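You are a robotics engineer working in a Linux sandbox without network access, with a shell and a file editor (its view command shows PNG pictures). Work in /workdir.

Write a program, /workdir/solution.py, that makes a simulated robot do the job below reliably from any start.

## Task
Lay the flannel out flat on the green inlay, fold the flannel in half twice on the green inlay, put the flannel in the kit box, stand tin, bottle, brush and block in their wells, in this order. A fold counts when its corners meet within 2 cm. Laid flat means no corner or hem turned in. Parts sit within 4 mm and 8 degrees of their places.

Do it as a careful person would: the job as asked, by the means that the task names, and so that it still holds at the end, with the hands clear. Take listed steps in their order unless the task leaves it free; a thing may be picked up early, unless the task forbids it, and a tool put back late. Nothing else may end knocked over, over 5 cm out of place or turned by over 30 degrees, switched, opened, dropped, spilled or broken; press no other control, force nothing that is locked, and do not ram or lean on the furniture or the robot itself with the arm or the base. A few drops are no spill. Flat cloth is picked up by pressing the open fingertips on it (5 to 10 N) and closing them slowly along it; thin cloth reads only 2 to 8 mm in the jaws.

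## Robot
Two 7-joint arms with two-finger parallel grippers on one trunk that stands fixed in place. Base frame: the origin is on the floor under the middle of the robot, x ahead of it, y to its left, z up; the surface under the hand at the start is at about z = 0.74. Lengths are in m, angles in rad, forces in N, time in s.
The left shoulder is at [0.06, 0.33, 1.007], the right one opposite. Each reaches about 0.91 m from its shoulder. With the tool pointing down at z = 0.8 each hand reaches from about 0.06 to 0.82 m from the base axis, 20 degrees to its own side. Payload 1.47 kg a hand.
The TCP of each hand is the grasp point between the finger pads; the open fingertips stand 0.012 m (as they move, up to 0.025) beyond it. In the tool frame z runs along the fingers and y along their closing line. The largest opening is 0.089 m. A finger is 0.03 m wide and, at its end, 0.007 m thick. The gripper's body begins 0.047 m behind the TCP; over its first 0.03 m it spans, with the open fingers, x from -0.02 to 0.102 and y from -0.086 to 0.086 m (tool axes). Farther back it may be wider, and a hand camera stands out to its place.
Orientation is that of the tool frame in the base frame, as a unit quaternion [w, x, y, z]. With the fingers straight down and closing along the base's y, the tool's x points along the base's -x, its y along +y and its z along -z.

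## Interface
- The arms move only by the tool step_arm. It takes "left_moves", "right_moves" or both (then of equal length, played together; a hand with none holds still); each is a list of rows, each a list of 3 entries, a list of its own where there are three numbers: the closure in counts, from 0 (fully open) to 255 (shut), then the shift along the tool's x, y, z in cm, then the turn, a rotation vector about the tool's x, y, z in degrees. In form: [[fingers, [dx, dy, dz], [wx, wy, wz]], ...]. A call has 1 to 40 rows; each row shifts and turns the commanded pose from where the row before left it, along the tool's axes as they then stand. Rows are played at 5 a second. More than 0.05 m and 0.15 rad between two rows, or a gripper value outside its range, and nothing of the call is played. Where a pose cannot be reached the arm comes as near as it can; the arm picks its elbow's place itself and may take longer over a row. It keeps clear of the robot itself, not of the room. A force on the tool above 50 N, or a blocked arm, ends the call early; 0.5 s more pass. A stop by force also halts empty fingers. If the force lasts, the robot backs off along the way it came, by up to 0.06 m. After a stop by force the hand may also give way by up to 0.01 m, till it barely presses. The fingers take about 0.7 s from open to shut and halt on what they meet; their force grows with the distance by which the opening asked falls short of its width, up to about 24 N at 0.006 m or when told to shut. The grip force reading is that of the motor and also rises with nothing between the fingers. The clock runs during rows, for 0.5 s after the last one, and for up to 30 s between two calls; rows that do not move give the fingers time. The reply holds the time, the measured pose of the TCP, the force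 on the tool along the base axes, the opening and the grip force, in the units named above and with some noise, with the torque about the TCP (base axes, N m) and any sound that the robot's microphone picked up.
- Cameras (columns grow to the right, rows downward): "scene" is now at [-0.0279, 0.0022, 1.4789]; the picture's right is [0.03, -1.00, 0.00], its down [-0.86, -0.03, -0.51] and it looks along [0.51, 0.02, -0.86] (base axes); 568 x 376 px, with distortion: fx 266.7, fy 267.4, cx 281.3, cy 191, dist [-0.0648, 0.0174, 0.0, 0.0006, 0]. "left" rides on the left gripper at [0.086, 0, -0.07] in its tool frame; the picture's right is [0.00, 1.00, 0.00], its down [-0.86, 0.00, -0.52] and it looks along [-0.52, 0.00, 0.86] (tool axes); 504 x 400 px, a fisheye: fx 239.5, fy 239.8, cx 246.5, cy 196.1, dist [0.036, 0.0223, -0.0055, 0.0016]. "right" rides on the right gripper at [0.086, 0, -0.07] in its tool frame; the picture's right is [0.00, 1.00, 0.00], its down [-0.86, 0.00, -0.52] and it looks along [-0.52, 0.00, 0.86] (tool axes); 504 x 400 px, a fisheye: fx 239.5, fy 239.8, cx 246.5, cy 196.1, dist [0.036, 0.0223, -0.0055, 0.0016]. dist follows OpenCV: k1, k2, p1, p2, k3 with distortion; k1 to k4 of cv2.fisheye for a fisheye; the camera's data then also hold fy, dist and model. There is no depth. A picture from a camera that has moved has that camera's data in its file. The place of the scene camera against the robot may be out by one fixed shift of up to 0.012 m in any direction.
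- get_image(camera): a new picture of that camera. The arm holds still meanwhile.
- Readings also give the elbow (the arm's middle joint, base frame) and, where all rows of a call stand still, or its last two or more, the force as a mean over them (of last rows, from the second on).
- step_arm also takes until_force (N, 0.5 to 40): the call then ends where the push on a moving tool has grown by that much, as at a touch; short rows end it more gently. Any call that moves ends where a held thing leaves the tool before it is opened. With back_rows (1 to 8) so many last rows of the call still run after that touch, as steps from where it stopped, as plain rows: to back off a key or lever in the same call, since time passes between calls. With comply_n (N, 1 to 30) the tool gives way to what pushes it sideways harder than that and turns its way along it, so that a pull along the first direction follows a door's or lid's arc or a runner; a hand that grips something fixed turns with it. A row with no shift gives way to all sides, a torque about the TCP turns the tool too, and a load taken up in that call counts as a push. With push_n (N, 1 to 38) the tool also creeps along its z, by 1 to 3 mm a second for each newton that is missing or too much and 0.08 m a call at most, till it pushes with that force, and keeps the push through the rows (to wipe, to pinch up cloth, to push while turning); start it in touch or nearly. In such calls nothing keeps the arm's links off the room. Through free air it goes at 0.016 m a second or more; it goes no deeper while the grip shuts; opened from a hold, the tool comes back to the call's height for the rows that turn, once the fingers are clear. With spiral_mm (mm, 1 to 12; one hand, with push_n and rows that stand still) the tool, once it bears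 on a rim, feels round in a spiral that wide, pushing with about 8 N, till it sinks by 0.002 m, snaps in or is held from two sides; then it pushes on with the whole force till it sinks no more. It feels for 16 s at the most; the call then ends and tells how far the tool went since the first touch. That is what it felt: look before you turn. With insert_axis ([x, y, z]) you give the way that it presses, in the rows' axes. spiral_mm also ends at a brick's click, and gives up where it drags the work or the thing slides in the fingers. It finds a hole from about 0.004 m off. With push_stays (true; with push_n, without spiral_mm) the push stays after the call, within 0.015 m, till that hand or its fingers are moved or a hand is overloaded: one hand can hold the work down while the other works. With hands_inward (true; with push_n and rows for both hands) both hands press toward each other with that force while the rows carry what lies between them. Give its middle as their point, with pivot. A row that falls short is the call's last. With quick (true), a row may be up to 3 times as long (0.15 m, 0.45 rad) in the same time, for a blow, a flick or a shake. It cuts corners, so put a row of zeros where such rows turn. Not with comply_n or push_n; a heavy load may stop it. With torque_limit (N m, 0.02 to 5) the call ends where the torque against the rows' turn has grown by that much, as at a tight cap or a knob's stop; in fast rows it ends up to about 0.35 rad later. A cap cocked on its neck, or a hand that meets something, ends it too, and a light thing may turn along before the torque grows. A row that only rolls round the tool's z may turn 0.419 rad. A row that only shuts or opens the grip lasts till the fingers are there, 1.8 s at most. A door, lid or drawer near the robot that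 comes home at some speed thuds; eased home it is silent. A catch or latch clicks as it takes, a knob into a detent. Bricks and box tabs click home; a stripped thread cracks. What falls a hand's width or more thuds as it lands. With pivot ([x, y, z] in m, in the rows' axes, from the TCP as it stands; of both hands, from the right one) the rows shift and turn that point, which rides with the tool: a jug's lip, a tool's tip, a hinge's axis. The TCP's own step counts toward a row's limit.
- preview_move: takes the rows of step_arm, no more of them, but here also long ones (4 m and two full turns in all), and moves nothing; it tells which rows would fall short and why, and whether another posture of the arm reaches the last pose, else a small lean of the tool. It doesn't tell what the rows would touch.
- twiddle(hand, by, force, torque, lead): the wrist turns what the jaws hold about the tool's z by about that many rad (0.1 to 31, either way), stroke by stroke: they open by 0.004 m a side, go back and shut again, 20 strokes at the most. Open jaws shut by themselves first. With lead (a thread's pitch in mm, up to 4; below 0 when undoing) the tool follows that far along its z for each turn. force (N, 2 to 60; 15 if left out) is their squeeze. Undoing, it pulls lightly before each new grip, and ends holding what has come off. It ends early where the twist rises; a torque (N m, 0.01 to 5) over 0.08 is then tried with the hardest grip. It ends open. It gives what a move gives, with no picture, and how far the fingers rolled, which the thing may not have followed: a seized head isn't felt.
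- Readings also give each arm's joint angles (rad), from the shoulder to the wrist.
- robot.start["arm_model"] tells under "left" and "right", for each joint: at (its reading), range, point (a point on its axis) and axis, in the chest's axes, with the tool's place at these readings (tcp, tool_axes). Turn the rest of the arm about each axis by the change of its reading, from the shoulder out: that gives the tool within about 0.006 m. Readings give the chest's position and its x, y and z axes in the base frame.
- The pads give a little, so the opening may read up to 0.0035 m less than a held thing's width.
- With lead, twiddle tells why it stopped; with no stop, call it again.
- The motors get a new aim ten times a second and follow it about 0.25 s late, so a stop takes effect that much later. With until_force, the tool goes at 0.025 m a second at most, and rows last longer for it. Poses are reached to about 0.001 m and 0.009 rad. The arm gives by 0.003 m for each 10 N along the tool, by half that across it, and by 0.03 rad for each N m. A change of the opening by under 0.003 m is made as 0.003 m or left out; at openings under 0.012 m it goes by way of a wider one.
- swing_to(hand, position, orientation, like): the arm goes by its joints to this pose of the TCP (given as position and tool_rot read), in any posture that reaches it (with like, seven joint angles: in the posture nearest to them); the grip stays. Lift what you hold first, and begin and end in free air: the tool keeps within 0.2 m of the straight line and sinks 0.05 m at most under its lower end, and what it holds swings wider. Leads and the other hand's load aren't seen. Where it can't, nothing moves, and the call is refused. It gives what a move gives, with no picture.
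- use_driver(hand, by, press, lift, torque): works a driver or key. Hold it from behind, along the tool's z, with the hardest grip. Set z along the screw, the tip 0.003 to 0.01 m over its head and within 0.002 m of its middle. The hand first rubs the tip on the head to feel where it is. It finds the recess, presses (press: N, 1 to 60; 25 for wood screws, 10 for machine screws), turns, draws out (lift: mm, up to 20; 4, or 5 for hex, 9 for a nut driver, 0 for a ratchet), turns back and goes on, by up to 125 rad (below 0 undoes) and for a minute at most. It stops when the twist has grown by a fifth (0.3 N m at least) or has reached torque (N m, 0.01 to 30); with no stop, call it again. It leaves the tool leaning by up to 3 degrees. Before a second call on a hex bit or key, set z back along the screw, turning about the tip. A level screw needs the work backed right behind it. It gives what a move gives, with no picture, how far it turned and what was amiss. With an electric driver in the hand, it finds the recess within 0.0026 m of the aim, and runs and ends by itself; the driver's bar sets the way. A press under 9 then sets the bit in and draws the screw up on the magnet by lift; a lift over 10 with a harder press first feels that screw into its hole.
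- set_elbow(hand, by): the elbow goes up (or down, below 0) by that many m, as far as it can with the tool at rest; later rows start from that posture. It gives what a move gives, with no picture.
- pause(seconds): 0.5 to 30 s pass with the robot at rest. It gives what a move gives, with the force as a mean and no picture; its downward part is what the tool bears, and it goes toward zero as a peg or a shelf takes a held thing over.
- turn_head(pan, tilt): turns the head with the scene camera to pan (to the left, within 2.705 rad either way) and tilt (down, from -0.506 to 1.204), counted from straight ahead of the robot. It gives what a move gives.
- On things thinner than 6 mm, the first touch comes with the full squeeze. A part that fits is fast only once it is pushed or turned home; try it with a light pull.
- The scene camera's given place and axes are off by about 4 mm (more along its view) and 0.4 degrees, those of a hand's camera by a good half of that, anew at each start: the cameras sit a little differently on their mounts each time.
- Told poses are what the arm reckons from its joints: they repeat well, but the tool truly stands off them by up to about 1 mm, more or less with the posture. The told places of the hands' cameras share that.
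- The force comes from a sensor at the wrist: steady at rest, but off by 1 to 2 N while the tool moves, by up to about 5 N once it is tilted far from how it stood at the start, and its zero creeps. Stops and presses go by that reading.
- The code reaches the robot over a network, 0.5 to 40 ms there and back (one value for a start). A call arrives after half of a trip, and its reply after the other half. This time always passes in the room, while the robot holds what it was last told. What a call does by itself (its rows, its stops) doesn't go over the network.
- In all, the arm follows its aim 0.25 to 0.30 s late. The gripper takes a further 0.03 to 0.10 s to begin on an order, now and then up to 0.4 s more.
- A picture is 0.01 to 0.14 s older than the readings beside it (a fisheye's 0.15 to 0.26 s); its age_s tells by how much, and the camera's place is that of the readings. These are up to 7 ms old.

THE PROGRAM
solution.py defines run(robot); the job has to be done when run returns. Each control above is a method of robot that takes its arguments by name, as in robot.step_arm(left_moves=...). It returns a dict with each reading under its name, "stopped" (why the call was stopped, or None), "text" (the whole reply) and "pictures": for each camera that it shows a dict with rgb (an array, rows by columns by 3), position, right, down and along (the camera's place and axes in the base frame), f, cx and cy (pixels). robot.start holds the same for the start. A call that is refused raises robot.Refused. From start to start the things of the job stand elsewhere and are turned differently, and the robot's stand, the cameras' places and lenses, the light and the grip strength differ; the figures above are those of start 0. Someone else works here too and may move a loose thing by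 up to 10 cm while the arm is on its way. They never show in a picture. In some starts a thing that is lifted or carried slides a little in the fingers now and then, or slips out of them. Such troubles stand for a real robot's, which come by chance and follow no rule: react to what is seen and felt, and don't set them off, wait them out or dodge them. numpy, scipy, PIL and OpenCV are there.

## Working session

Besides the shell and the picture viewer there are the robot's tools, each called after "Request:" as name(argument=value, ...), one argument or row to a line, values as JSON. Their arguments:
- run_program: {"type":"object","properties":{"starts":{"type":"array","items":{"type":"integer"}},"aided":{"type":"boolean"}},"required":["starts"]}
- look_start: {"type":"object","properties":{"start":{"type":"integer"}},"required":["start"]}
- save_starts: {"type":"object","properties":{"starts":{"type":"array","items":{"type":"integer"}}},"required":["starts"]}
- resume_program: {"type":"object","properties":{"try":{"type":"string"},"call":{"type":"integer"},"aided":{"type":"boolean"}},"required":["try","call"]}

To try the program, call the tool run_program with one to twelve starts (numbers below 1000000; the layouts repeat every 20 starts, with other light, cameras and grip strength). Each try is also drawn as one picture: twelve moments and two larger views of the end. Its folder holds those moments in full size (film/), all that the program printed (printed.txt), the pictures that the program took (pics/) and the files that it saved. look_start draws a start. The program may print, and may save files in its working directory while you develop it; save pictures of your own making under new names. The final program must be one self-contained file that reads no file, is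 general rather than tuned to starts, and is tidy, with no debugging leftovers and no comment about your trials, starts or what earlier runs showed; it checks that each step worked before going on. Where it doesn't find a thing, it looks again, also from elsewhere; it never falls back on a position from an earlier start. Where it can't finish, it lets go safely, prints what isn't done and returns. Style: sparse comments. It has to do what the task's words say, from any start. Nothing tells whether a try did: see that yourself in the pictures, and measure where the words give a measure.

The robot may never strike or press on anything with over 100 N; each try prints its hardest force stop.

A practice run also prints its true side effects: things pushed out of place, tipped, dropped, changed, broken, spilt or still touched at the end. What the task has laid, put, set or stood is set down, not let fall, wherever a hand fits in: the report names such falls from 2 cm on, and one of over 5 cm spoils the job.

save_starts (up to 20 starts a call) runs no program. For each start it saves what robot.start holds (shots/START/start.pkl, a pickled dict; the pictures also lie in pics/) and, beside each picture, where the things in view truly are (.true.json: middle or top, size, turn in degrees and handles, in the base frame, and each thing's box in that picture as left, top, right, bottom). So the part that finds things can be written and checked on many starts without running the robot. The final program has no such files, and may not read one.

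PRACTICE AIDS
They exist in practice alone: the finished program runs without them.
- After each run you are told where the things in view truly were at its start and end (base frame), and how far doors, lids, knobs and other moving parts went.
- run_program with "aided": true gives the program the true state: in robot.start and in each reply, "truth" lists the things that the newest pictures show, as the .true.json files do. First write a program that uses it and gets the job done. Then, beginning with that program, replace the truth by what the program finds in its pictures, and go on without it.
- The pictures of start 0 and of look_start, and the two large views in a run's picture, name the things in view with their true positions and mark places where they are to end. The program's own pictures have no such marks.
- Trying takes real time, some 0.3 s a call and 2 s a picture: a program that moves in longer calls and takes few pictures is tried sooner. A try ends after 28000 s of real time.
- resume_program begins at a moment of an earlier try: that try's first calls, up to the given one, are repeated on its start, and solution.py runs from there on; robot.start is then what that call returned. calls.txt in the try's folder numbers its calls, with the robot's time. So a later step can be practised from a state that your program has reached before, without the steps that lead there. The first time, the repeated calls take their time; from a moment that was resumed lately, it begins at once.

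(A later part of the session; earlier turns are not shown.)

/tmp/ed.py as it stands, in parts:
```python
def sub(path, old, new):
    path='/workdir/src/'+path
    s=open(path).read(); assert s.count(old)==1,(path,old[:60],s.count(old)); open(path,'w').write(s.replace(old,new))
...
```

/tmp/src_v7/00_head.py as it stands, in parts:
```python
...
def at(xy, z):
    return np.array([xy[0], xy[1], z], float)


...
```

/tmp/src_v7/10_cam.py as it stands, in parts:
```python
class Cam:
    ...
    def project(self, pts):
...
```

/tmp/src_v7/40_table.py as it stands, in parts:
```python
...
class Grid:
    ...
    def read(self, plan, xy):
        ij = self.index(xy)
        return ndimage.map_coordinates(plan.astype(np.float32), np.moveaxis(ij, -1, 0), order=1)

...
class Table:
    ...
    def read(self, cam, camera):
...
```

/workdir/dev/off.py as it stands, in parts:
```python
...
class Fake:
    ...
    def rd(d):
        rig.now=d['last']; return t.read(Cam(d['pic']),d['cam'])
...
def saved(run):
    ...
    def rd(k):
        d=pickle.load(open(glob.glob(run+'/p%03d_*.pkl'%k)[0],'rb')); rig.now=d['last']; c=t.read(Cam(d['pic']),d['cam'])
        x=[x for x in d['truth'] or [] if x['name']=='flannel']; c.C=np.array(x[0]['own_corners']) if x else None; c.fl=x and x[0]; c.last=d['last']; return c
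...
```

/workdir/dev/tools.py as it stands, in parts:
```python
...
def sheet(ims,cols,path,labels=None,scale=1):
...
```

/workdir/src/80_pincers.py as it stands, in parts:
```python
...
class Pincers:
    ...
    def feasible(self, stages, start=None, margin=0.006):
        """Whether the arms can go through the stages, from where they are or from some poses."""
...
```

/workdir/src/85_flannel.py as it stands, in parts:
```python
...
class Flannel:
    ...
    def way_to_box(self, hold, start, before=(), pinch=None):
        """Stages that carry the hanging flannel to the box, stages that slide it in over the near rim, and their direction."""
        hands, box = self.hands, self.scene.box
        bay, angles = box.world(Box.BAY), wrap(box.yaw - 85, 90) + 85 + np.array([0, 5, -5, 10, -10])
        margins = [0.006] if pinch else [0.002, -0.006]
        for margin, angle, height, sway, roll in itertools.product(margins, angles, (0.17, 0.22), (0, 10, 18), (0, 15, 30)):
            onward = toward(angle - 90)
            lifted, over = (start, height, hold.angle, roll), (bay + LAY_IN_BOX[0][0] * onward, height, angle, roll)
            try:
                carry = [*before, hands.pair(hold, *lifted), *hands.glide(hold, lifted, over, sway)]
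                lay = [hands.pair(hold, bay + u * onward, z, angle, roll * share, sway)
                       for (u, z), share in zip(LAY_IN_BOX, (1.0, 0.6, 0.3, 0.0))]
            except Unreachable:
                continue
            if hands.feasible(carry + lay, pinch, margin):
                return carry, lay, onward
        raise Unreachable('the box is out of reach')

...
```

```bash
cd /workdir; sed -n 80,140p dev/drycloth.py; echo "wrapm(Pincers,'bunch',lambda s,r,t:log('NOTE bunch',STATE['n'],r,[s.rig.width(h) for h in HANDS]))" >> dev/x14.py; (BOX=1 timeout 550 python dev/drycloth.py 0 1 2 3 4 5 6 7 8 9 > /tmp/o1 2>&1 & BOX=1 timeout 550 python dev/drycloth.py 10 11 12 13 14 15 16 17 18 19 > /tmp/o2 2>&1; wait); cat /tmp/o1 /tmp/o2 | cut -c1-250
```

```text
    sc.box_moved=lambda:False
    if os.environ.get('BOX'):
        step('f1',f.fold_once,rect(t,H,.312,.312,3)); c=H+(0.01,0); step('f2',f.fold_twice,rect(t,c,.312,.158,25),c)
        c=np.array([max(0.52,t.low[0]+0.17)-0.055,H[1]-0.05]); step('jog',lambda s:(f.square_up(s),None)[1],rect(t,c,.16,.16,0),c,0.26); step('box',f.into_box,rect(t,c,.16,.16,0),c,0.26); b=sc.box.world(Box.BAY); step('in',lambda s:bool(f.is_in_box(s)),rect(t,b,.16,.16,sc.box.yaw),b,0.3)
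        print(n,np.round(G,2),' '.join(out),'short',r.short,'gap %.3f'%r.worst,'%.0fs'%(time.time()-t0),flush=True); continue
    for m in(1,-1): step('heap',lambda s:heap(s,m),poly(t,[G+(-0.18,-0.05),G+(-0.05,0.07),G+(0.13,0),G+(0,-0.05)])); E=np.mean(f.let_go_at,0); sd=1 if E[0]>G[0] else -1; f.let_go_at=[]; step('kite%d'%sd,spread(90-90*sd),poly(t,[E+(0,0.19),E+(-sd*0.28,0.07),E+(-sd*0.13,-0.21),E+(0,-0.14)]))
    if os.environ.get('KITE'): print(n,' '.join(out),flush=True); continue
    for nm,away,ang in(('near',0,0),('far',180,0),('L',-60,30),('R',60,-30),): step(nm,spread(away),rect(t,H,.312,.312,ang) if ang==0 else rect(t,H+(0.02,0),.312,.312,ang))
    SD[0]=[1]
    for nm,away in(('Rhem',90),('Lhem',-90)): step(nm,spread(away),rect(t,H+(0.01,0),.312,.312,5))
    SD[0]=(1,-1)
    if os.environ.get('SPR'): c=H+(0.01,0); step('f2',f.fold_twice,rect(t,c,.312,.158,25),c); print(n,np.round(G,2),' '.join(out),'short',r.short,'gap %.3f'%r.worst,'%.0fs'%(time.time()-t0),flush=True); continue
    E=np.array([np.clip(0.57,G[0]+0.01,G[0]+0.08),H[1]+0.05]); step('tri',spread(0),poly(t,[E+(0,0.21),E+(-0.225,0),E+(0,-0.21)]))
    for sk in(0.01,-0.01): step('sq',f.stretch,rect(t,H,.312,.312,0,sk))
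    for k in range(4): step('p%d'%k,lambda s:next((str(u) for u in(0,.35) for P in [(Quad(s).corners-0.026*Quad(s).outward)[[k,k-3]]] if f.pull(s,P+u*(s.mid-P.mean(0)),0.02)),False),rect(t,H,.312,.312,0)); t.park()
    for k in range(2): step('m%d'%k,lambda s:f.pull(s,(Quad(s).middles*0.87+0.13*s.mid)[k::2],0.02),rect(t,H,.312,.312,0)); t.park()
    for k in range(4): step('w%d'%k,lambda s:f.wipe_open(s,Quad(s),k) or f.rig.opening['left']>0.07 or f.rig.opening['right']>0.07,rect(t,H,.312,.312,0)); t.park()
    for sx in(1,-1): step('turn%d'%sx,lambda s:f.turn_over(s,H+(sx*0.15,0.15)),rect(t,H,.312,.312,-5*sx))
    step('f1',f.fold_once,rect(t,H,.312,.312,3))
    c=H+(0.01,0); step('f2',f.fold_twice,rect(t,c,.312,.158,25),c)
    c=np.array([max(0.52,t.low[0]+0.17)-0.055,H[1]-0.05]); step('jog',lambda s:(f.square_up(s),None)[1],rect(t,c,.16,.16,0),c,0.26); step('box',f.into_box,rect(t,c,.16,.16,0),c,0.26); b=sc.box.world(Box.BAY); step('in',lambda s:bool(f.is_in_box(s)),rect(t,b,.16,.16,sc.box.yaw),b,0.3)
    step('fetch',lambda s:f.fetch(s) or f.hands.holding(['right']),rect(t,b,.16,.16,sc.box.yaw),b); _ab(f.hands,H)
    print(n,np.round(G,2),round(H[1]-G[1],2),' '.join(out),'short',r.short,'gap %.3f'%r.worst,'sw',r.swings,'%.0fs'%(time.time()-t0),flush=True)
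0 [0.47 0.1 ] [flat15] f1(14,24s) [flat30] f2(33,25s) jog(0,9s) box(23,24s) in(0,0s) short 0 gap 0.017 1s
1 [0.48 0.16] [flat15] f1(14,24s) [flat30] f2(33,25s) jog(0,9s) box(14,19s) in(0,0s) short 0 gap 0.027 1s
2 [0.52 0.05] [flat15] f1(16,24s) [flat22] f2(26,25s) jog(0,9s) box(14,24s) in(0,0s) short 0 gap 0.035 1s
3 [0.47 0.15] [flat15] f1(14,24s) [flat22] f2(26,25s) jog(0,9s) box(16,24s) in(0,0s) short 0 gap 0.022 1s
4 [0.48 0.09] [flat15] f1(14,24s) [flat30] f2(33,25s) jog(0,9s) box(16,24s) in(0,0s) short 0 gap 0.027 1s
5 [0.58 0.05] [flat15] f1(28,24s) [flat30] f2(33,28s) jog(0,9s) box(14,19s) in(0,0s) short 0 gap 0.016 1s
6 [0.62 0.21] [flat15] f1(17,20s) [flat22] f2(26,32s) jog(0,9s) box(14,19s) in(0,0s) short 0 gap 0.035 1s
7 [0.47 0.16] [flat15] f1(14,24s) [flat30] f2(33,25s) jog(0,9s) box(14,18s) in(0,0s) short 0 gap 0.020 1s
8 [0.53 0.2 ] [flat15] f1(14,24s) [flat30] f2(33,25s) jog(0,9s) box(14,19s) in(0,0s) short 0 gap 0.019 1s
9 [0.51 0.2 ] [flat15] f1(14,24s) [flat30] f2(34,25s) jog(0,9s) box(14,19s) in(0,0s) short 0 gap 0.017 1s
10 [0.53 0.15] [flat15] f1(14,24s) [flat30] f2(33,25s) jog(0,9s) box(15,20s) in(0,0s) short 0 gap 0.016 1s
11 [0.46 0.14] [flat15] f1(14,24s) [flat30] f2(33,25s) jog(0,9s) box(14,23s) in(0,0s) short 0 gap 0.027 1s
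12 [0.47 0.15] [flat15] f1(14,24s) [flat30] f2(36,25s) jog(0,9s) box(14,19s) in(0,0s) short 0 gap 0.015 1s
13 [0.48 0.21] [flat15] f1(14,20s) [flat30] f2(33,25s) jog(0,11s) box(14,19s) in(0,0s) short 0 gap 0.014 1s
14 [0.53 0.19] [flat15] f1(14,20s) [flat30] f2(38,29s) jog(0,9s) box(14,19s) in(0,0s) short 0 gap 0.011 1s
  DRY short left [ 0.486 -0.302  0.855] 79.0 [ 0.87  1.24  0.22  0.49 -0.02  1.24  2.31]
15 [0.52 0.09] [flat15] f1(14,24s) [flat30] f2(33,25s) jog(0,9s) box(14,24s) in(0,0s) short 1 gap 0.035 1s
  DRY short left [ 0.522 -0.266  0.855] 73.0 [0.8  1.22 0.18 0.51 0.06 1.28 2.1 ]
16 [0.57 0.15] [flat15] f1(14,24s) [flat30] f2(33,25s) jog(0,9s) box(14,19s) in(0,0s) short 1 gap 0.035 1s
17 [0.47 0.15] [flat15] f1(14,24s) [flat30] f2(33,25s) jog(0,9s) box(14,19s) in(0,0s) short 0 gap 0.020 1s
18 [0.47 0.14] [flat15] f1(14,20s) [flat22] f2(26,29s) jog(0,9s) box(17,19s) in(0,0s) short 0 gap 0.032 1s
19 [0.51 0.15] [flat15] f1(14,20s) [flat30] f2(33,29s) jog(0,9s) box(14,19s) in(0,0s) short 0 gap 0.024 1s
```

```bash
cd /workdir; cat src/70_things.py; sed -n '/NOTE items/,$p' runs/053_start68/log.txt | grep -v "get_image" | cut -c1-230 | head -70
```

```text
def lathe(*rings):
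    return np.array([at(radius * toward(a), z) for radius, z in rings for a in range(0, 360, 15)])


def colour(cam, name):
    """How much each pixel looks like a part's colour, from 0 to 1."""
    red, blue = cam.red, cam.blue
    if name == 'label':
        tests = ramp(blue - red, 0.1, 0.5), ramp(blue, 0.12, 0.3)
    elif name == 'lid':
        bright = ramp(blue, 0.0, 0.08), ramp(red, 0.36, 0.26), ramp(cam.level, 0.5, 0.7), ramp(red, -0.15, -0.05)
        tests = [np.maximum(np.minimum.reduce(bright), colour(cam, 'label'))]
    elif name == 'teal':
        tests = ramp(red, -0.1, -0.5), ramp(blue, 0.35, 0.2)
    elif name == 'white or teal':
        bright = np.maximum(ramp(cam.level, 0.42, 0.62), ramp(red, -0.1, -0.3))
        not_green = np.maximum(ramp(np.abs(red), 0.04, 0.13), ramp(cam.level, 0.95, 1.15))
        tests = ramp(blue, -0.2, -0.03), ramp(blue, 0.35, 0.2), ramp(red, 0.45, 0.3), bright, not_green
    elif name == 'handle':
        tests = ramp(red, 0.45, 0.54), ramp(blue, -0.31, -0.44), ramp(blue, -0.8, -0.65)
    elif name == 'bristle':
        tests = ramp(blue, -0.21, -0.14), ramp(blue, 0.02, -0.04), ramp(red, 0.08, 0.17), ramp(red, 0.43, 0.33)
    else:
        tests = ramp(red, 0.25, 0.5), ramp(blue, -0.16, 0.06)
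    return np.minimum.reduce(tests) * ~cam.hidden


class Kind:
    """One of the four things: its size, the height of the fingertips on it, and its convex parts by colour."""

    def __init__(self, name, width, length, hold, key, parts):
        self.name, self.width, self.length, self.hold, self.key, self.parts = name, width, length, hold, key, parts
        self.square = name == 'block'
        radius = width / 2 * (1.4 if self.square else 1.0)
        self.skin = lathe(*[(radius, z * length) for z in (-0.5, -0.17, 0.17, 0.5)])[::2]

    def sunk(self, depth):
        """The part of it that shows above a well."""
        parts = [(name, np.maximum(vertices, (-1, -1, depth - self.length / 2))) for name, vertices in self.parts]
        return Kind(self.name, self.width, self.length, self.hold, self.key, parts)


KINDS = [
    Kind('tin', 0.044, 0.034, 0.022, 'label', [('lid', lathe((0.022, 0.0162), (0.022, 0.017)))]),
    Kind('bottle', 0.022, 0.072, 0.036, 'teal', [
        ('white or teal', lathe((0.011, -0.036), (0.011, 0.017), (0.008, 0.023))),
        ('teal', lathe((0.008, 0.023), (0.008, 0.036)))]),
    Kind('brush', 0.034, 0.054, 0.024, 'handle', [
        ('handle', lathe((0.017, -0.027), (0.017, 0.009), (0.014, 0.013))),
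        ('bristle', lathe((0.013, 0.013), (0.0135, 0.027)))]),
    Kind('block', 0.025, 0.06, 0.03, 'pink', [('pink', (np.argwhere(np.ones((2, 2, 2))) - 0.5) * (0.025, 0.025, 0.06))])]
NAMES = [kind.name for kind in KINDS]


class Peep:
    """A square-on cut of a picture around a place, measured in metres at that place."""

    def __init__(self, cam, kind, spot, cell):
        self.eye, self.range, self.soft = cam.pos, norm(spot - cam.pos), 1.5 * cell
        along = unit(spot - cam.pos)
        right = unit(np.cross(cam.rot[:, 1], along))
        self.rot = np.array([right, np.cross(along, right), along]).T
        steps = np.arange(-0.07, 0.07, cell)
        uv = np.stack(np.meshgrid(steps, steps), -1)
        points = spot + uv @ self.rot[:, :2].T
        shown = ~grow(cam.sample(cam.hidden, points, 1.0) > 0, 1)
        blur = 0.6 * cell / self.range * cam.f[0]
        self.maps = np.array([cam.sample(cv2.GaussianBlur(colour(cam, name), (0, 0), blur), points)[shown]
                              for name, _ in kind.parts])
        self.uv = uv[shown]

    def keep(self, which):
        self.uv, self.maps = self.uv[which], self.maps[:, which]

    def outside(self, vertices):
        q = (vertices - self.eye) @ self.rot
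        flat = q[:, :2] / q[:, 2:] * self.range
        hull = flat[cv2.convexHull(np.float32(flat * 1000), returnPoints=False)[:, 0]]
        normals = (np.roll(hull, -1, 0) - hull) @ [[0, -1], [1, 0]]
        normals /= np.linalg.norm(normals, axis=1, keepdims=True) + 1e-12
        return (self.uv @ normals.T - np.sum(hull * normals, 1)).max(1)

    def paint(self, thing, swell=0.0):
        parts = [vertices @ thing.axes.T + thing.mid for _, vertices in thing.kind.parts]
        cover = np.array([ramp(self.outside(part) - swell, self.soft, -self.soft) for part in parts])
        if len(parts) == 2:
            joint = thing.mid + thing.axis * thing.kind.parts[1][1][0, 2]
            front = int((self.eye - joint) @ thing.axis > 0)
            cover[1 - front] *= 1 - cover[front]
        return cover


class Thing:
    """A thing's pose: its middle, and its axes with z from its foot to its top."""

    def __init__(self, kind, mid, axes, match=1.0):
        self.kind, self.mid, self.axes, self.match = kind, np.array(mid, float), axes, match
        self.axis = axes[:, 2]
        self.tilt = float(np.degrees(np.arccos(np.clip(self.axis[2], -1, 1))))
        self.drop = kind.length / 2 * abs(self.axis[2]) + kind.width / 2 * norm(self.axis[:2])

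    def moved(self, shift, R=np.eye(3)):
        return Thing(self.kind, self.mid + shift, R @ self.axes, self.match)

    def carried(self, p, R):
        """Its pose in the world if this is its pose in a tool that stands at p, R."""
        return Thing(self.kind, p + R @ self.mid, R @ self.axes, self.match)

    def held_from(self, p, R):
        return self.carried(-R.T @ p, R.T)

    def distance(self, points):
        q, r, h = (points - self.mid) @ self.axes, self.kind.width / 2, self.kind.length / 2
        if self.kind.square:
            return box_distance(q, (r, r, h))
        return box_distance(np.stack([np.hypot(q[..., 0], q[..., 1]), q[..., 2]], -1), (r, h))

    def fitted(self, peeps, rounds, stiffness=0.02):
        """The nearby pose that best explains the colours in the pictures; stiffness is per mm and per degree."""
        scale = np.r_[[0.001] * 3, [np.radians(1)] * 3, 0.001]
        stiffness = np.r_[np.broadcast_to(stiffness, 6), 2.0]

        def posed(v):
            return Thing(self.kind, self.mid + v[:3] * scale[:3], turn(v[3:6] * scale[3:6]) @ self.axes)

        def misfit(v):
            thing = posed(v)
            return np.concatenate([(p.paint(thing, v[6] * scale[6]) - p.maps).ravel() for p in peeps] + [v * stiffness])

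        v, damping = np.zeros(7), 0.01
        error = misfit(v)
        for _ in range(rounds):
            J = np.array([(misfit(v + step) - error) / 0.1 for step in 0.1 * np.eye(7)])
            for _ in range(4):
                step = -np.linalg.solve(J @ J.T + damping * np.eye(7), J @ error)
                trial = misfit(v + step)
                if norm(trial) < norm(error):
                    break
                damping *= 10
            else:
                break
            v, error, damping = v + step, trial, damping / 3
            if np.abs(step).max() < 0.05:
                break
        thing = posed(v)
        painted = [(p.paint(thing), p.maps) for p in peeps]
        thing.gain = sum(np.sum(c * (2 * m - c)) for c, m in painted)
        thing.match = min([np.sum(c * m) / np.sum(c * c) for c, m in painted if np.sum(c * c) > 10], default=0.0)
        return thing

    def sharpened(self, cams, stiffness=0.02):
        peeps = [Peep(cam, self.kind, self.mid, 0.0008) for cam in cams]
        for peep in peeps:
            parts = [np.abs(peep.outside(vertices @ self.axes.T + self.mid)) for _, vertices in self.kind.parts]
            peep.keep(np.min(parts, 0) < 0.005)
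        return self.fitted(peeps, 12, stiffness)


def sight(table, cam, kind, near=None):
    """The line of sight to the biggest patch of a thing's telling colour on the table, or None."""
    labels, n = ndimage.label(colour(cam, kind.key) > 0.6)
    best = (0.00007, None)
    for k, window in enumerate(ndimage.find_objects(labels), 1):
        px = (np.argwhere(labels[window] == k) + [window[0].start, window[1].start])[:, ::-1]
        if len(px) < 6:
            continue
        spot = cam.on_plane(px.mean(0), table.z + 0.03)
        area = len(px) * (norm(spot - cam.pos) / cam.f[0]) ** 2
        on_table = table.low[0] - 0.05 < spot[0] < table.high[0] + 0.2 and table.rig.wall < spot[1] < table.high[1] + 0.08
        if on_table and best[0] < area < 0.005 and (near is None or norm(spot[:2] - near[:2]) < 0.09):
            best = (area, unit(spot - cam.pos))
    return best[1]


def locate(table, cams, kind, near=None):
    """A thing's pose from pictures taken at different places; None if fewer than two show it."""
    rays = [(cam, ray) for cam in cams for ray in [sight(table, cam, kind, near)] if ray is not None]
    if len(rays) < 2:
        return None
    A, b = 0.01 * np.outer(UP, UP), 0.01 * UP * (table.z + 0.03)
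    for cam, ray in rays:
        square = np.eye(3) - np.outer(ray, ray)
        A, b = A + square, b + square @ cam.pos
    spot = np.linalg.solve(A, b)
    cams = [cam for cam, _ in rays]
    peeps = [Peep(cam, kind, spot, 0.003) for cam in cams]
    lying = [spin(a) @ turn([0, 1.3, 0]) for a in range(0, 180 if kind.square else 360, 45)]
    starts = [Thing(kind, spot - R[:, 2] * (0.017 if kind.name in ('tin', 'bottle') else 0), R)
              for R in [np.eye(3), spin(45)] + lying]
    fits = sorted((start.fitted(peeps, 5) for start in starts), key=lambda thing: -thing.gain)
    thing = max((fit.fitted(peeps, 12) for fit in fits[:3]), key=lambda thing: thing.gain).sharpened(cams)
    if (kind.square or kind.name == 'tin') and thing.axis[2] < 0:
        thing = thing.moved(thing.axis * (0 if kind.square else 0.034), turn(np.pi * thing.axes[:, 0]))
    return thing if thing.match > 0.45 and -0.008 < thing.mid[2] - thing.drop - table.z < 0.05 else None


NOTE items 1484
# 167 step_arm  t=319.1 (1)   l [0.4189, 0.5098, 0.9902] F[0.2, -0.4, 0.1] w0.0403/0.2
# 168 step_arm  t=320.7 (3)   r [0.4732, -0.1602, 1.0725] F[-0.2, -0.3, -0.3] w0.0884/0.1
# 170 step_arm  t=322.9 (3)   r [0.6076, -0.0179, 0.9725] F[0.4, -0.3, 0.0] w0.0884/0.1
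# 172 step_arm  t=324.5 (3)   r [0.5838, -0.2609, 0.9725] F[0.4, -0.6, -0.1] w0.0884/0.0
SURVEY [0.424, -0.179] 182.833 ('tin', [0.6251, -0.2343, 0.7633], 'tilt 2.5 match 0.86', ('err', [-0.9, 0.7, 0.3], 0)) ('bottle', [0.7202, -0.2587, 0.753], 'tilt 90.9 match 0.86', ('err', [-0.8, -0.7, 2.0], 90)) ('brush', [0.6332,
# 174 step_arm  t=329.8 (8)   r [0.487, -0.2959, 0.8651] F[-0.1, -0.3, 0.3] w0.0884/0.1
# 176 step_arm  t=332.4 (4)   r [0.5198, -0.2697, 0.8652] F[-0.1, -0.1, 0.1] w0.0884/0.1
# 178 step_arm  t=335.1 (4)   r [0.4808, -0.2517, 0.8651] F[0.2, -0.3, 0.1] w0.0884/0.0
BOX [0.4246, -0.1793] 182.6334 [0.425, -0.179, 0.755]
# 180 step_arm  t=336.5 (2)   r [0.6112, -0.2146, 0.8654] F[0.0, -0.4, 0.4] w0.0884/0.1
# 182 step_arm  t=339.1 (4)   r [0.6494, -0.2302, 0.8649] F[-0.3, 0.0, 0.3] w0.0884/0.0
# 184 step_arm  t=341.8 (5)   r [0.6189, -0.2574, 0.865] F[0.0, -0.1, 0.2] w0.0884/0.0
INSPECT ('tin', [0.6249, -0.235, 0.7633], 'tilt 1.3 match 0.85', ('err', [-1.1, -0.0, 0.3], 0))
PLAN 0 ([-0.0, -0.0, -1.0], [0.495, -0.273, 0.766], 16)
# 186 step_arm  t=343.3 (2)   r [0.6183, -0.2576, 0.9143] F[-0.3, -0.1, -0.2] w0.0884/0.1
# 187 swing_to  t=346.3 (4)   r [0.6246, -0.235, 0.9147] F[-0.3, -0.4, -0.2] w0.0884/0.1
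# 188 step_arm  t=347.5 (3)   r [0.6251, -0.2349, 0.865] F[0.1, -0.4, 0.1] w0.0884/0.0
# 189 step_arm  t=348.6 (3)   r [0.6251, -0.2349, 0.865] F[-0.1, -0.5, 0.1] w0.0605/0.0
# 191 step_arm  t=349.5 (1)   r [0.625, -0.235, 0.853] F[0.1, -0.2, 0.5] w0.0605/0.0
# 192 step_arm  t=354.1 (4)   r [0.6251, -0.2348, 0.7918] F[0.1, -0.2, 0.2] w0.0605/0.0
# 193 step_arm  t=356.3 (3)   r [0.625, -0.2348, 0.7917] F[0.0, -0.3, 0.4] w0.0447/25.0
PICK True
# 194 step_arm  t=358.8 (7) stopped in row 10 (right hand): the held thing left the tool; the commanded pose is now the measured one  r [0.496, -0.2731, 0.829] F[-0.1, -0.3, 0.2] w0.0359/0.0
CARRY False
# 195 step_arm  t=360.2 (2)   r [0.4957, -0.2732, 0.8288] F[0.0, -0.5, 0.2] w0.0521/0.0
# 196 step_arm  t=361.6 (1)   r [0.496, -0.2731, 0.8739] F[-0.1, -0.4, 0.1] w0.0521/0.1
# 197 step_arm  t=364.2 (3)   r [0.4874, -0.2969, 0.865] F[0.0, -0.2, 0.1] w0.0888/0.1
# 199 step_arm  t=366.8 (3)   r [0.5195, -0.2696, 0.865] F[0.0, -0.5, 0.1] w0.0888/0.0
# 201 step_arm  t=369.5 (4)   r [0.4812, -0.2523, 0.8652] F[-0.2, -0.4, 0.1] w0.0888/0.1
BOX [0.4246, -0.1793] 182.6536 [0.425, -0.179, 0.755]
# 203 step_arm  t=370.7 (1)   r [0.4834, -0.2518, 0.8651] F[0.0, -0.5, -0.1] w0.0888/0.1
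# 205 step_arm  t=373.4 (3)   r [0.5205, -0.2704, 0.8647] F[-0.1, -0.4, 0.1] w0.0888/0.0
# 207 step_arm  t=376.0 (4)   r [0.4883, -0.2969, 0.8654] F[0.2, -0.3, 0.2] w0.0888/0.0
# 209 step_arm  t=378.6 (4)   r [0.4739, -0.1593, 1.072] F[0.1, -0.6, -0.5] w0.0888/0.0
# 211 step_arm  t=380.9 (3)   r [0.6073, -0.0183, 0.9729] F[0.3, -0.5, -0.2] w0.0888/0.1
# 213 step_arm  t=382.5 (3)   r [0.5833, -0.2605, 0.9725] F[0.5, -0.6, -0.4] w0.0888/0.0
# 215 step_arm  t=386.8 (7)   r [0.3812, -0.0295, 0.9927] F[0.6, -0.4, 0.0] w0.0888/0.0
# 217 step_arm  t=388.5 (3)   r [0.5102, 0.1828, 0.9927] F[0.4, -0.5, -0.1] w0.0888/0.1
# 219 step_arm  t=390.7 (4)   r [0.4196, -0.2843, 0.9933] F[0.3, -0.6, 0.3] w0.0888/0.1
# 221 step_arm  t=393.5 (5)   r [0.5813, 0.3285, 0.9315] F[1.4, -1.2, -0.3] w0.0888/0.0
# 223 step_arm  t=395.7 (4)   r [0.6743, -0.1409, 0.9134] F[0.4, -0.7, -0.3] w0.0888/0.1
SURVEY [0.424, -0.179] 182.5946 ('bottle', [0.7192, -0.2585, 0.7541], 'tilt 90.2 match 0.88', ('err', [-1.8, -0.5, 3.1], 90)) ('brush', [0.6326, -0.1352, 0.7746], 'tilt 0.3 match 0.70', ('err', [-0.4, -1.2, 1.6], 0)) ('block', [0.
# 225 swing_to  t=397.5 (3)   r [0.4735, -0.1599, 1.0729] F[0.3, -0.5, -0.1] w0.0888/0.0
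# 227 step_arm  t=399.7 (3)   r [0.6078, -0.0189, 0.971] F[0.8, -0.8, -0.1] w0.0888/0.1
# 229 step_arm  t=401.3 (2)   r [0.5824, -0.2614, 0.9729] F[0.3, -0.5, -0.5] w0.0888/0.1
# 231 step_arm  t=405.5 (6)   r [0.3824, -0.0288, 0.9929] F[0.7, -0.5, -0.1] w0.0888/0.1
# 233 step_arm  t=407.1 (3)   r [0.5109, 0.1823, 0.9925] F[0.4, -0.8, -0.4] w0.0888/0.1
# 235 step_arm  t=409.4 (3)   r [0.4199, -0.284, 0.9929] F[0.6, -0.5, 0.4] w0.0888/0.0
# 237 step_arm  t=412.1 (4)   r [0.5835, 0.3278, 0.9291] F[1.4, -1.3, -0.1] w0.0888/0.0
# 239 step_arm  t=414.4 (3)   r [0.6784, -0.1402, 0.9111] F[0.4, -0.6, -0.2] w0.0888/0.0
SURVEY [0.422, -0.181] 182.7822 ('bottle', [0.7189, -0.2587, 0.753], 'tilt 90.8 match 0.88', ('err', [-2.1, -0.7, 2.0], 90)) ('brush', [0.632, -0.1351, 0.7737], 'tilt 0.3 match 0.67', ('err', [-1.0, -1.1, 0.7], 0)) ('block', [0.62
# 241 step_arm  t=416.0 (2)   r [0.4729, -0.1595, 1.0723] F[0.2, -0.5, -0.3] w0.0888/0.0
# 243 step_arm  t=418.2 (3)   r [0.6073, -0.0178, 0.971] F[0.3, -0.5, -0.2] w0.0888/0.0
# 245 step_arm  t=419.9 (2)   r [0.584, -0.261, 0.9721] F[0.5, -0.4, -0.2] w0.0888/0.0
# 247 step_arm  t=424.1 (6)   r [0.3819, -0.029, 0.9935] F[0.7, -0.6, -0.2] w0.0888/0.2
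# 249 step_arm  t=425.9 (3)   r [0.5101, 0.183, 0.9914] F[0.4, -0.7, -0.1] w0.0888/0.1
# 251 swing_to  t=428.9 (4)   r [0.419, -0.284, 0.9928] F[0.7, -0.4, 0.3] w0.0888/0.1
# 253 step_arm  t=431.7 (4)   r [0.5823, 0.3286, 0.9288] F[1.6, -1.3, 0.1] w0.0888/0.1
# 255 step_arm  t=433.9 (3)   r [0.6769, -0.141, 0.912] F[0.4, -0.6, -0.3] w0.0888/0.1
SURVEY [0.424, -0.18] 182.8364 ('bottle', [0.7196, -0.2582, 0.7543], 'tilt 90.7 match 0.86', ('err', [-1.4, -0.2, 3.3], 90)) ('brush', [0.6328, -0.1351, 0.7749], 'tilt 0.3 match 0.71', ('err', [-0.2, -1.1, 1.9], 0)) ('block', [0.6
# 257 step_arm  t=435.6 (2)   r [0.4742, -0.1607, 1.0731] F[0.5, -0.7, -0.2] w0.0888/0.0
# 259 step_arm  t=438.0 (3)   r [0.608, -0.0173, 0.9717] F[0.6, -0.7, -0.3] w0.0888/0.1
# 261 step_arm  t=439.6 (2)   r [0.5838, -0.2615, 0.972] F[0.4, -0.6, -0.5] w0.0888/0.1
# 263 step_arm  t=444.1 (5)   r [0.3824, -0.0284, 0.9928] F[0.7, -0.6, -0.1] w0.0888/0.1
# 265 step_arm  t=445.7 (3)   r [0.5092, 0.1832, 0.9924] F[0.7, -1.1, -0.4] w0.0888/0.0
# 267 swing_to  t=448.8 (5)   r [0.4193, -0.2842, 0.9926] F[0.7, -0.6, 0.1] w0.0888/0.0
# 269 step_arm  t=451.6 (4)   r [0.5822, 0.3285, 0.9304] F[1.5, -1.2, -0.3] w0.0888/0.0
# 271 step_arm  t=453.8 (3)   r [0.6785, -0.1397, 0.9133] F[0.5, -0.7, -0.3] w0.0888/0.0
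SURVEY [0.424, -0.179] 182.6286 ('bottle', [0.7193, -0.2585, 0.7528], 'tilt 91.4 match 0.88', ('err', [-1.7, -0.5, 1.8], 90)) ('brush', [0.6327, -0.1349, 0.7737], 'tilt 0.3 match 0.69', ('err', [-0.3, -0.9, 0.7], 0)) ('block', [0.
```

```bash
cd /workdir; cat > /tmp/e2.py <<'E'
exec(open('/tmp/ed.py').read())
sub('85_flannel.py','''            if hands.feasible(carry + lay, pinch, margin):''','''            loosened = {h: (p + at(0.037 * onward, 0), R) for h, (p, R) in lay[-1].items()}
            if hands.feasible([*carry, *lay, loosened], pinch, margin):''')
E
python /tmp/e2.py; BOX=1 python dev/drycloth.py | cut -c1-150; cat > /tmp/t.py <<'E'
exec(open('/workdir/dev/off.py').read())
run='runs/053_start68'; t,rd=saved(run); ims=[];lb=[]
for n in (204,206,208,210,212,214,220,224):
    d=pickle.load(open(glob.glob(run+'/p%03d_*.pkl'%n)[0],'rb')); c=rd(n); x=[x for x in d['truth'] if x['name']=='polish tin']; 
    if x: X=x[0]
    print(n,x)
    q=c.project(np.array(X['centre'])); h=70; M=np.float32([[150/h,0,150-q[0]*150/h],[0,150/h,150-q[1]*150/h]]); ims.append(cv2.warpAffine(c.rgb[...,::-1].copy(),M,(300,300),flags=cv2.INTER_CUBIC)); lb.append(str(n))
sheet(ims,4,'/tmp/a.png',lb,1)
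E
python /tmp/t.py; cat src/75_stow.py
```

```text
0 [0.47 0.1 ] [flat15] f1(14,24s) [flat30] f2(33,25s) jog(0,9s) box(23,24s) in(0,0s) short 0 gap 0.017 1s
1 [0.48 0.16] [flat15] f1(14,24s) [flat30] f2(33,25s) jog(0,9s) box(14,19s) in(0,0s) short 0 gap 0.027 1s
2 [0.52 0.05] [flat15] f1(16,24s) [flat22] f2(26,25s) jog(0,9s) box(14,24s) in(0,0s) short 0 gap 0.035 1s
3 [0.47 0.15] [flat15] f1(14,24s) [flat22] f2(26,25s) jog(0,9s) box(24,24s) in(0,0s) short 0 gap 0.029 1s
4 [0.48 0.09] [flat15] f1(14,24s) [flat30] f2(33,25s) jog(0,9s) box(16,24s) in(0,0s) short 0 gap 0.027 1s
5 [0.58 0.05] [flat15] f1(28,24s) [flat30] f2(33,28s) jog(0,9s) box(14,19s) in(0,0s) short 0 gap 0.016 1s
6 [0.62 0.21] [flat15] f1(17,20s) [flat22] f2(26,32s) jog(0,9s) box(14,19s) in(0,0s) short 0 gap 0.035 1s
7 [0.47 0.16] [flat15] f1(14,24s) [flat30] f2(33,25s) jog(0,9s) box(14,18s) in(0,0s) short 0 gap 0.020 1s
8 [0.53 0.2 ] [flat15] f1(14,24s) [flat30] f2(33,25s) jog(0,9s) box(14,19s) in(0,0s) short 0 gap 0.019 1s
9 [0.51 0.2 ] [flat15] f1(14,24s) [flat30] f2(34,25s) jog(0,9s) box(14,19s) in(0,0s) short 0 gap 0.017 1s
10 [0.53 0.15] [flat15] f1(14,24s) [flat30] f2(33,25s) jog(0,9s) box(15,20s) in(0,0s) short 0 gap 0.016 1s
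11 [0.46 0.14] [flat15] f1(14,24s) [flat30] f2(33,25s) jog(0,9s) box(14,23s) in(0,0s) short 0 gap 0.027 1s
12 [0.47 0.15] [flat15] f1(14,24s) [flat30] f2(36,25s) jog(0,9s) box(14,19s) in(0,0s) short 0 gap 0.015 1s
13 [0.48 0.21] [flat15] f1(14,20s) [flat30] f2(33,25s) jog(0,11s) box(14,19s) in(0,0s) short 0 gap 0.014 1s
14 [0.53 0.19] [flat15] f1(14,20s) [flat30] f2(38,29s) jog(0,9s) box(14,19s) in(0,0s) short 0 gap 0.011 1s
  DRY short left [ 0.486 -0.302  0.855] 79.0 [ 0.87  1.24  0.22  0.49 -0.02  1.24  2.31]
15 [0.52 0.09] [flat15] f1(14,24s) [flat30] f2(33,25s) jog(0,9s) box(14,24s) in(0,0s) short 1 gap 0.035 1s
  DRY short left [ 0.522 -0.266  0.855] 73.0 [0.8  1.22 0.18 0.51 0.06 1.28 2.1 ]
16 [0.57 0.15] [flat15] f1(14,24s) [flat30] f2(33,25s) jog(0,9s) box(14,19s) in(0,0s) short 1 gap 0.035 1s
17 [0.47 0.15] [flat15] f1(14,24s) [flat30] f2(33,25s) jog(0,9s) box(14,19s) in(0,0s) short 0 gap 0.020 1s
18 [0.47 0.14] [flat15] f1(14,20s) [flat22] f2(26,29s) jog(0,9s) box(17,19s) in(0,0s) short 0 gap 0.032 1s
19 [0.51 0.15] [flat15] f1(14,20s) [flat30] f2(33,29s) jog(0,9s) box(14,19s) in(0,0s) short 0 gap 0.024 1s
204 [{'name': 'polish tin', 'centre': [0.563, -0.262, 0.762], 'size': [0.045, 0.045, 0.034], 'yaw': 95.0, 'tilt': 88, 'foot_top_z': [0.73, 0.794]}]
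206 [{'name': 'polish tin', 'centre': [0.563, -0.262, 0.762], 'size': [0.045, 0.045, 0.034], 'yaw': 95.0, 'tilt': 88, 'foot_top_z': [0.73, 0.794]}]
208 [{'name': 'polish tin', 'centre': [0.563, -0.262, 0.762], 'size': [0.045, 0.045, 0.034], 'yaw': 95.0, 'tilt': 88, 'foot_top_z': [0.73, 0.794]}]
210 [{'name': 'polish tin', 'centre': [0.563, -0.262, 0.762], 'size': [0.045, 0.045, 0.034], 'yaw': 95.0, 'tilt': 88, 'foot_top_z': [0.73, 0.794]}]
212 [{'name': 'polish tin', 'centre': [0.563, -0.262, 0.762], 'size': [0.045, 0.045, 0.034], 'yaw': 95.0, 'tilt': 88, 'foot_top_z': [0.73, 0.794]}]
214 [{'name': 'polish tin', 'centre': [0.563, -0.262, 0.762], 'size': [0.045, 0.045, 0.034], 'yaw': 95.0, 'tilt': 88, 'foot_top_z': [0.73, 0.794]}]
220 [{'name': 'polish tin', 'centre': [0.563, -0.262, 0.762], 'size': [0.045, 0.045, 0.034], 'yaw': 95.0, 'tilt': 88, 'foot_top_z': [0.73, 0.794]}]
224 [{'name': 'polish tin', 'centre': [0.563, -0.262, 0.762], 'size': [0.045, 0.045, 0.034], 'yaw': 95.0, 'tilt': 88, 'foot_top_z': [0.73, 0.794]}]
class Stower:
    """Stands the four things in their wells with the right hand."""

    def __init__(self, scene):
        self.scene, self.table, self.rig = scene, scene.table, scene.rig

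    def grasp_pose(self, thing, side, pitch):
        """Tool pose that closes across a thing, toward a side of it, pitched off its axis toward the camera."""
        kind, axis = thing.kind, thing.axis
        y = thing.axes @ at(toward(side), 0)
        x = np.cross(axis, y)
        s, c = np.sin(np.radians(pitch)), np.cos(np.radians(pitch))
        R = np.array([x * c + axis * s, y, x * s - axis * c]).T
        tip = thing.mid + axis * (kind.hold - kind.length / 2)
        if abs(pitch) > 25:
            beyond = x * np.sign(pitch)
            depth = np.clip(tip[2] - self.table.z - 0.003, 0.006, 0.012)
            tip = tip + beyond * (depth - 0.015 * abs(c))
        return tip - fingertip(kind.width) * R[:, 2], R

    def room(self, kind, p, R, opening, way):
        """The least gap of the hand at a pose and on its way in or out; None if the arm can't take it."""
        gaps = []
        for back in (0.0, 0.025, 0.06):
            if not self.rig.comfortable('right', p + back * way, R):
                return None
            q = self.rig.posture('right', p + back * way, R)
            gaps.append(self.scene.clearance('right', q, opening, skip=kind.name))
        return min(gaps)

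    def grasps(self, thing, pitches):
        """Grasps that the arm can take clear of all else, the best first."""
        found = []
        level = bearing((np.cross(UP, thing.axis) @ thing.axes)[:2]) if thing.tilt > 1 and not thing.kind.square else 0
        for rank, pitch in enumerate(pitches):
            for side in level + np.arange(0, 360, 90 if thing.kind.square else 15):
                p, R = self.grasp_pose(thing, side, pitch)
                if R[2, 2] > -0.5 or abs(R[2, 1]) > (0.72 if thing.kind.square else 0.3):
                    continue
                gap = self.room(thing.kind, p, R, thing.kind.width + 0.016, -R[:, 2])
                if gap is not None and gap > 0.001:
                    twist = abs(wrap(aim_of(R)[0] - self.rig.azimuth('right', p)))
                    found.append((0.003 * rank + 0.02 * abs(R[2, 1]) + twist * 2e-5 - min(gap, 0.012), p, R))
        return [(p, R) for _, p, R in sorted(found, key=lambda grasp: grasp[0])]

    def goal_pose(self, held, goal):
        R = goal.axes @ held.axes.T
        return goal.mid - R @ held.mid, R

    def way(self, held, start, goal, floor, joints=None):
        """The lowest clear way of a held thing from a tool pose to over its goal, as waypoints; or None."""
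        kind = held.kind
        (p0, R0), (p1, R1) = start, self.goal_pose(held, goal)
        gap = self.room(kind, p1, R1, kind.width + 0.008, UP)
        if gap is None or gap < -0.001:
            return None
        q = {'left': self.rig.joints('left'), 'right': self.rig.posture('right', p0, R0) if joints is None else joints}
        if q['right'] is None:
            return None
        low0, low1 = (thing.mid[2] - thing.drop for thing in (held.carried(p0, R0), goal))
        aside = at(across(unit((p1 - p0)[:2])), 0)
        for height in (0.025, 0.043, 0.056, 0.075, 0.096, 0.13):
            if height < floor or self.table.z + height < low0 + 0.005:
                continue
            a, b = p0 + UP * (self.table.z + height - low0), p1 + UP * (self.table.z + height - low1)
            for swerve in (0.0, 0.06, -0.06, 0.12, -0.12):
                half = self.rig.route({'right': [(b, R1)]}, 1.0, 0.2, {'right': (a, R0, 0.0)})['right']
                points = [(a, R0), ((a + b) / 2 + swerve * aside, half[len(half) // 2][1]), (b, R1)]
                poses = self.rig.route({'right': points[1:]}, 0.015, 0.1, {'right': (a, R0, kind.width)})
                gap, end = self.rig.rehearse(poses, q, lambda *arm: self.scene.clearance(*arm, kind.name, held))
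                if gap == -1.0 and swerve == 0.0:
                    return None
                if gap > 0.008:
                    down_and_up = [(p1, R1, kind.width), (at(p1, self.table.z + 0.13), R1, kind.width)]
                    if self.rig.rehearse({'right': down_and_up}, end)[0] > 0.006:
                        return points
        return None

    def seats(self, held):
        """A held thing's poses in its well, those first at which the fingers close across the row."""
        kind = held.kind
        closing = bearing(held.axes[1, :2])
        yaws = np.arange(0, 360, 90) if kind.square else np.arange(0, 360, 30) - closing

        def cost(yaw):
            p, R = self.goal_pose(held, self.scene.seat(kind, yaw))
            return abs(wrap(closing + yaw - 90, 180)) + 0.2 * abs(wrap(aim_of(R)[0] - self.rig.azimuth('right', p)))

        lift = max(0.0, Box.RIM + 0.0015 + 0.015 * abs(held.axis[0]) - Box.FLOOR - kind.hold)
        return [self.scene.seat(kind, yaw).moved(UP * lift) for yaw in sorted(yaws, key=cost)]

    def free_places(self, thing, lying=False):
        """Poses on the free part of the inlay, the nearest first."""
        kind = thing.kind
        spots = [self.table.mid + (dx, dy) for dx in (-0.14, -0.06, 0.02, 0.1) for dy in (-0.14, -0.06, 0.02, 0.1, 0.18)]
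        spots = [xy for xy in spots if self.scene.distance(at(xy, self.table.z + 0.02), kind.name) > 0.085]
        rest, z = (turn([0, np.pi / 2, 0]), kind.width / 2) if lying else (np.eye(3), kind.length / 2)
        return [Thing(kind, at(xy, self.table.z + z), spin(yaw) @ rest)
                for xy in sorted(spots, key=lambda xy: norm(xy - thing.mid[:2]))[:6] for yaw in range(0, 360, 30)]

    def plan_stand(self, thing, missed=0):
        """A grasp and a free place for standing a thing up."""
        pitches = (0, 15, -15) if thing.tilt < 30 else (0, 35, -35, 50, 60, 70) if thing.tilt < 72 else (60, -38, 70, 52)
        for p, R in self.grasps(thing, pitches)[missed // 2:][:6]:
            held = thing.held_from(p, R)

            def effort(goal):
                q, S = self.goal_pose(held, goal)
                return norm(q - p) - 0.2 * S[:2, 2] @ toward(self.rig.azimuth('right', q)) + 0.03 * norm(turn_of(S @ R.T))

            for goal in sorted(self.free_places(thing), key=effort)[:30]:
                if self.way(held, (p, R), goal, 0.0):
                    return (p, R), goal
        return None

    def plan_lay(self, thing):
        """A grasp and a free place where a thing will lie so that it can be stood up."""
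        places = self.free_places(thing, lying=True)
        for p, R in self.grasps(thing, (90, -90, 75, -75, 105, -105, 60, -60, 120, -120))[:4]:
            held = thing.held_from(p, R)
            for place in places:
                for roll in (1, -1):
                    y = np.cross(UP, place.axis) * roll
                    goal = Thing(thing.kind, place.mid, np.array([np.cross(y, place.axis), y, place.axis]).T @
                                 np.array([np.cross(R[:, 1], thing.axis), R[:, 1], thing.axis]) @ thing.axes)
                    if self.goal_pose(held, goal)[1][2, 2] < -0.8 and self.way(held, (p, R), goal, 0.0):
                        if all(self.plan_stand(goal.moved(0, spin(slip))) for slip in (-12, 12)):
                            return (p, R), goal
        return None

    def plan_seat(self, thing, missed=0):
        for pitch in (0, 10, -10, 20, -20):
            for p, R in self.grasps(thing, [pitch])[missed // 2:][:4]:
                held = thing.held_from(p, R)
                for goal in self.seats(held):
                    if self.way(held, (p, R), goal, Box.RIM):
                        return (p, R), goal
        return None

    def feel(self, p, R, force, near=0.01):
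        """Go to a pose, the last of the way slowly and only as far as a touch; tells whether it touched."""
        offset = self.rig.place('right') - p
        poses = self.rig.route({'right': [(p + unit(offset) * min(near, norm(offset)), R)]}, 0.005)['right']
        start = {'right': poses[-1]}
        poses += self.rig.route({'right': [(p, R)]}, 0.0012, start=start)['right']
        return bool(self.rig.play({'right': poses}, until_force=force))

    def in_hand(self, thing):
        """A thing's pose in the hand once the fingers have centred and squared it."""
        held = thing.held_from(self.rig.place('right'), self.rig.axes('right'))
        y = np.array([0.0, 1.0, 0.0])
        if thing.kind.square:
            face = max(np.vstack([held.axes.T[:2], -held.axes.T[:2]]), key=lambda normal: normal[1])
        else:
            face = unit(y - held.axis * held.axis[1])
        return held.moved(-y * held.mid[1], turn(np.cross(face, y)))

    def pick(self, thing, p, R):
        """Take a thing; False if it isn't there any more or the grip fails."""
        kind, rig = thing.kind, self.rig
        over = p - 0.06 * R[:, 2]
        high = at(over, max(over[2], self.table.z + 0.125))
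        if not rig.fly({'right': [(high, R, kind.width + 0.016)]}, drift=0.15):
            return False
        cam = self.table.look('right')
        seen = thing.fitted([Peep(cam, kind, thing.mid, 0.002)], 6, 0.5)
        if seen.match < 0.4 or norm(seen.mid - thing.mid) > 0.005:
            return False
        rig.move({'right': [(over, R)]}, 0.02)
        self.feel(p, R, 5)
        if norm(rig.place('right') - p) < 0.006:
            rig.grip({'right': kind.width - 0.008}, rows=3, rest=2)
            if abs(rig.width('right') - kind.width + 0.001) < 0.004:
                return True
        self.let_go(kind)
        return False

    def let_go(self, kind):
        rig = self.rig
        rig.grip({'right': max(kind.width + 0.008, rig.width('right') + 0.005)}, rest=2)
        p, R = rig.place('right'), rig.axes('right')
        back = p - 0.045 * R[:, 2]
        rig.move({'right': [(back, None), (at(back, max(back[2], self.table.z + 0.125)), None)]}, 0.015)

    def holds(self, kind):
        return abs(self.rig.width('right') - kind.width + 0.001) < 0.004

    def carry(self, held, goal, floor):
        rig = self.rig
        points = self.way(held, (rig.place('right'), rig.axes('right')), goal, floor, rig.joints('right'))
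        if points is None:
            return False
        rig.move({'right': points}, 0.02, 0.1)
        return self.holds(held.kind) and rig.arrived({'right': points})

    def set_down(self, held):
        """Lower what the hand holds till it bears, and let go."""
        rig = self.rig
        p, R = rig.place('right'), rig.axes('right')
        thing = held.carried(p, R)
        if self.holds(held.kind):
            self.feel(p - UP * (thing.mid[2] - thing.drop - self.table.z + 0.006), R, 3, near=0.03)
        self.scene.things[held.kind.name] = held.carried(rig.place('right'), rig.axes('right'))
        self.let_go(held.kind)

    def put_aside(self, held):
        """Stand a thing that didn't get to its goal on the inlay, or else set it down where it is."""
        thing = held.carried(self.rig.place('right'), self.rig.axes('right'))
        if self.holds(held.kind) and thing.mid[2] - thing.drop > self.table.z + 0.01:
            goals = sorted(self.free_places(thing), key=lambda goal: norm(turn_of(goal.axes @ thing.axes.T)))
            for goal in goals[:12]:
                if self.carry(held, goal, 0.0) or not self.holds(held.kind):
                    break
        self.set_down(held)

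    def insert(self, held, goal):
        """Lower a held thing into its well, feeling for it if need be; tells whether it went in."""
        rig = self.rig
        p, R = self.goal_pose(held, goal)
        mouth = self.table.z + Box.INSERT - (goal.mid[2] - goal.drop)
        rig.move({'right': [(p + UP * (mouth + 0.012), R)]}, 0.01, 0.05, rest=1)
        self.feel(p - UP * 0.001, R, 3, near=0.03)
        if rig.place('right')[2] - p[2] > 0.005 and self.holds(held.kind):
            rows = [[counts(rig.opening['right']), [0, 0, 0], [0, 0, 0]]] * 3
            rig.call('step_arm', right_moves=rows, push_n=8, spiral_mm=4, insert_axis=(-UP @ R).tolist())
        return rig.place('right')[2] - p[2] < mouth - 0.007

    def stow(self, kind):
        scene = self.scene
        missed = 0
        for _ in range(10):
            thing = scene.inspect(kind)
            if not scene.in_well(thing):
                plan = None
                if thing.tilt < 5:
                    thing = thing.moved(0, turn(np.cross(thing.axis, UP)))
                    plan = self.plan_seat(thing, missed)
                to_well = plan is not None
                plan = plan or self.plan_stand(thing, missed) or self.plan_lay(thing)
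                if plan is None and not missed:
                    raise Trouble('there is no way to take the %s' % kind.name)
                if plan is None or not self.pick(thing, *plan[0]):
                    missed = 0 if plan is None else missed + 1
                    continue
                held, goal, missed = self.in_hand(thing), plan[1], 0
                carried = self.carry(held, goal, Box.RIM if to_well else 0.0)
                if carried and not to_well:
                    self.set_down(held)
                    continue
                if not carried or not self.insert(held, goal):
                    self.put_aside(held)
                    scene.study_box(kind.name)
                    continue
                self.let_go(kind)
            scene.things.pop(kind.name)
            scene.stowed.append(kind.name)
            if scene.is_seated(kind, scene.study_box(kind.name, *scene.empty_wells()[:1])):
                return
            scene.stowed.remove(kind.name)
        raise Trouble('the %s is not in its well' % kind.name)

    def stow_all(self):
        """Stow the things in their order, and again those that a last look doesn't show in their wells."""
        scene = self.scene
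        self.table.park('left')
        scene.survey(NAMES)
        scene.study_box(NAMES[0])
        for _ in range(3):
            for kind in KINDS:
                if kind.name not in scene.stowed:
                    self.stow(kind)
            cams = scene.around(np.mean([scene.box.well(name) for name in NAMES], 0))
            for kind in [kind for kind in KINDS if not scene.is_seated(kind, cams)]:
                scene.stowed.remove(kind.name)
                scene.things[kind.name] = scene.seat(kind)
            if len(scene.stowed) == len(KINDS):
                return
        raise Trouble('not all things are seen to stand in their wells')
```

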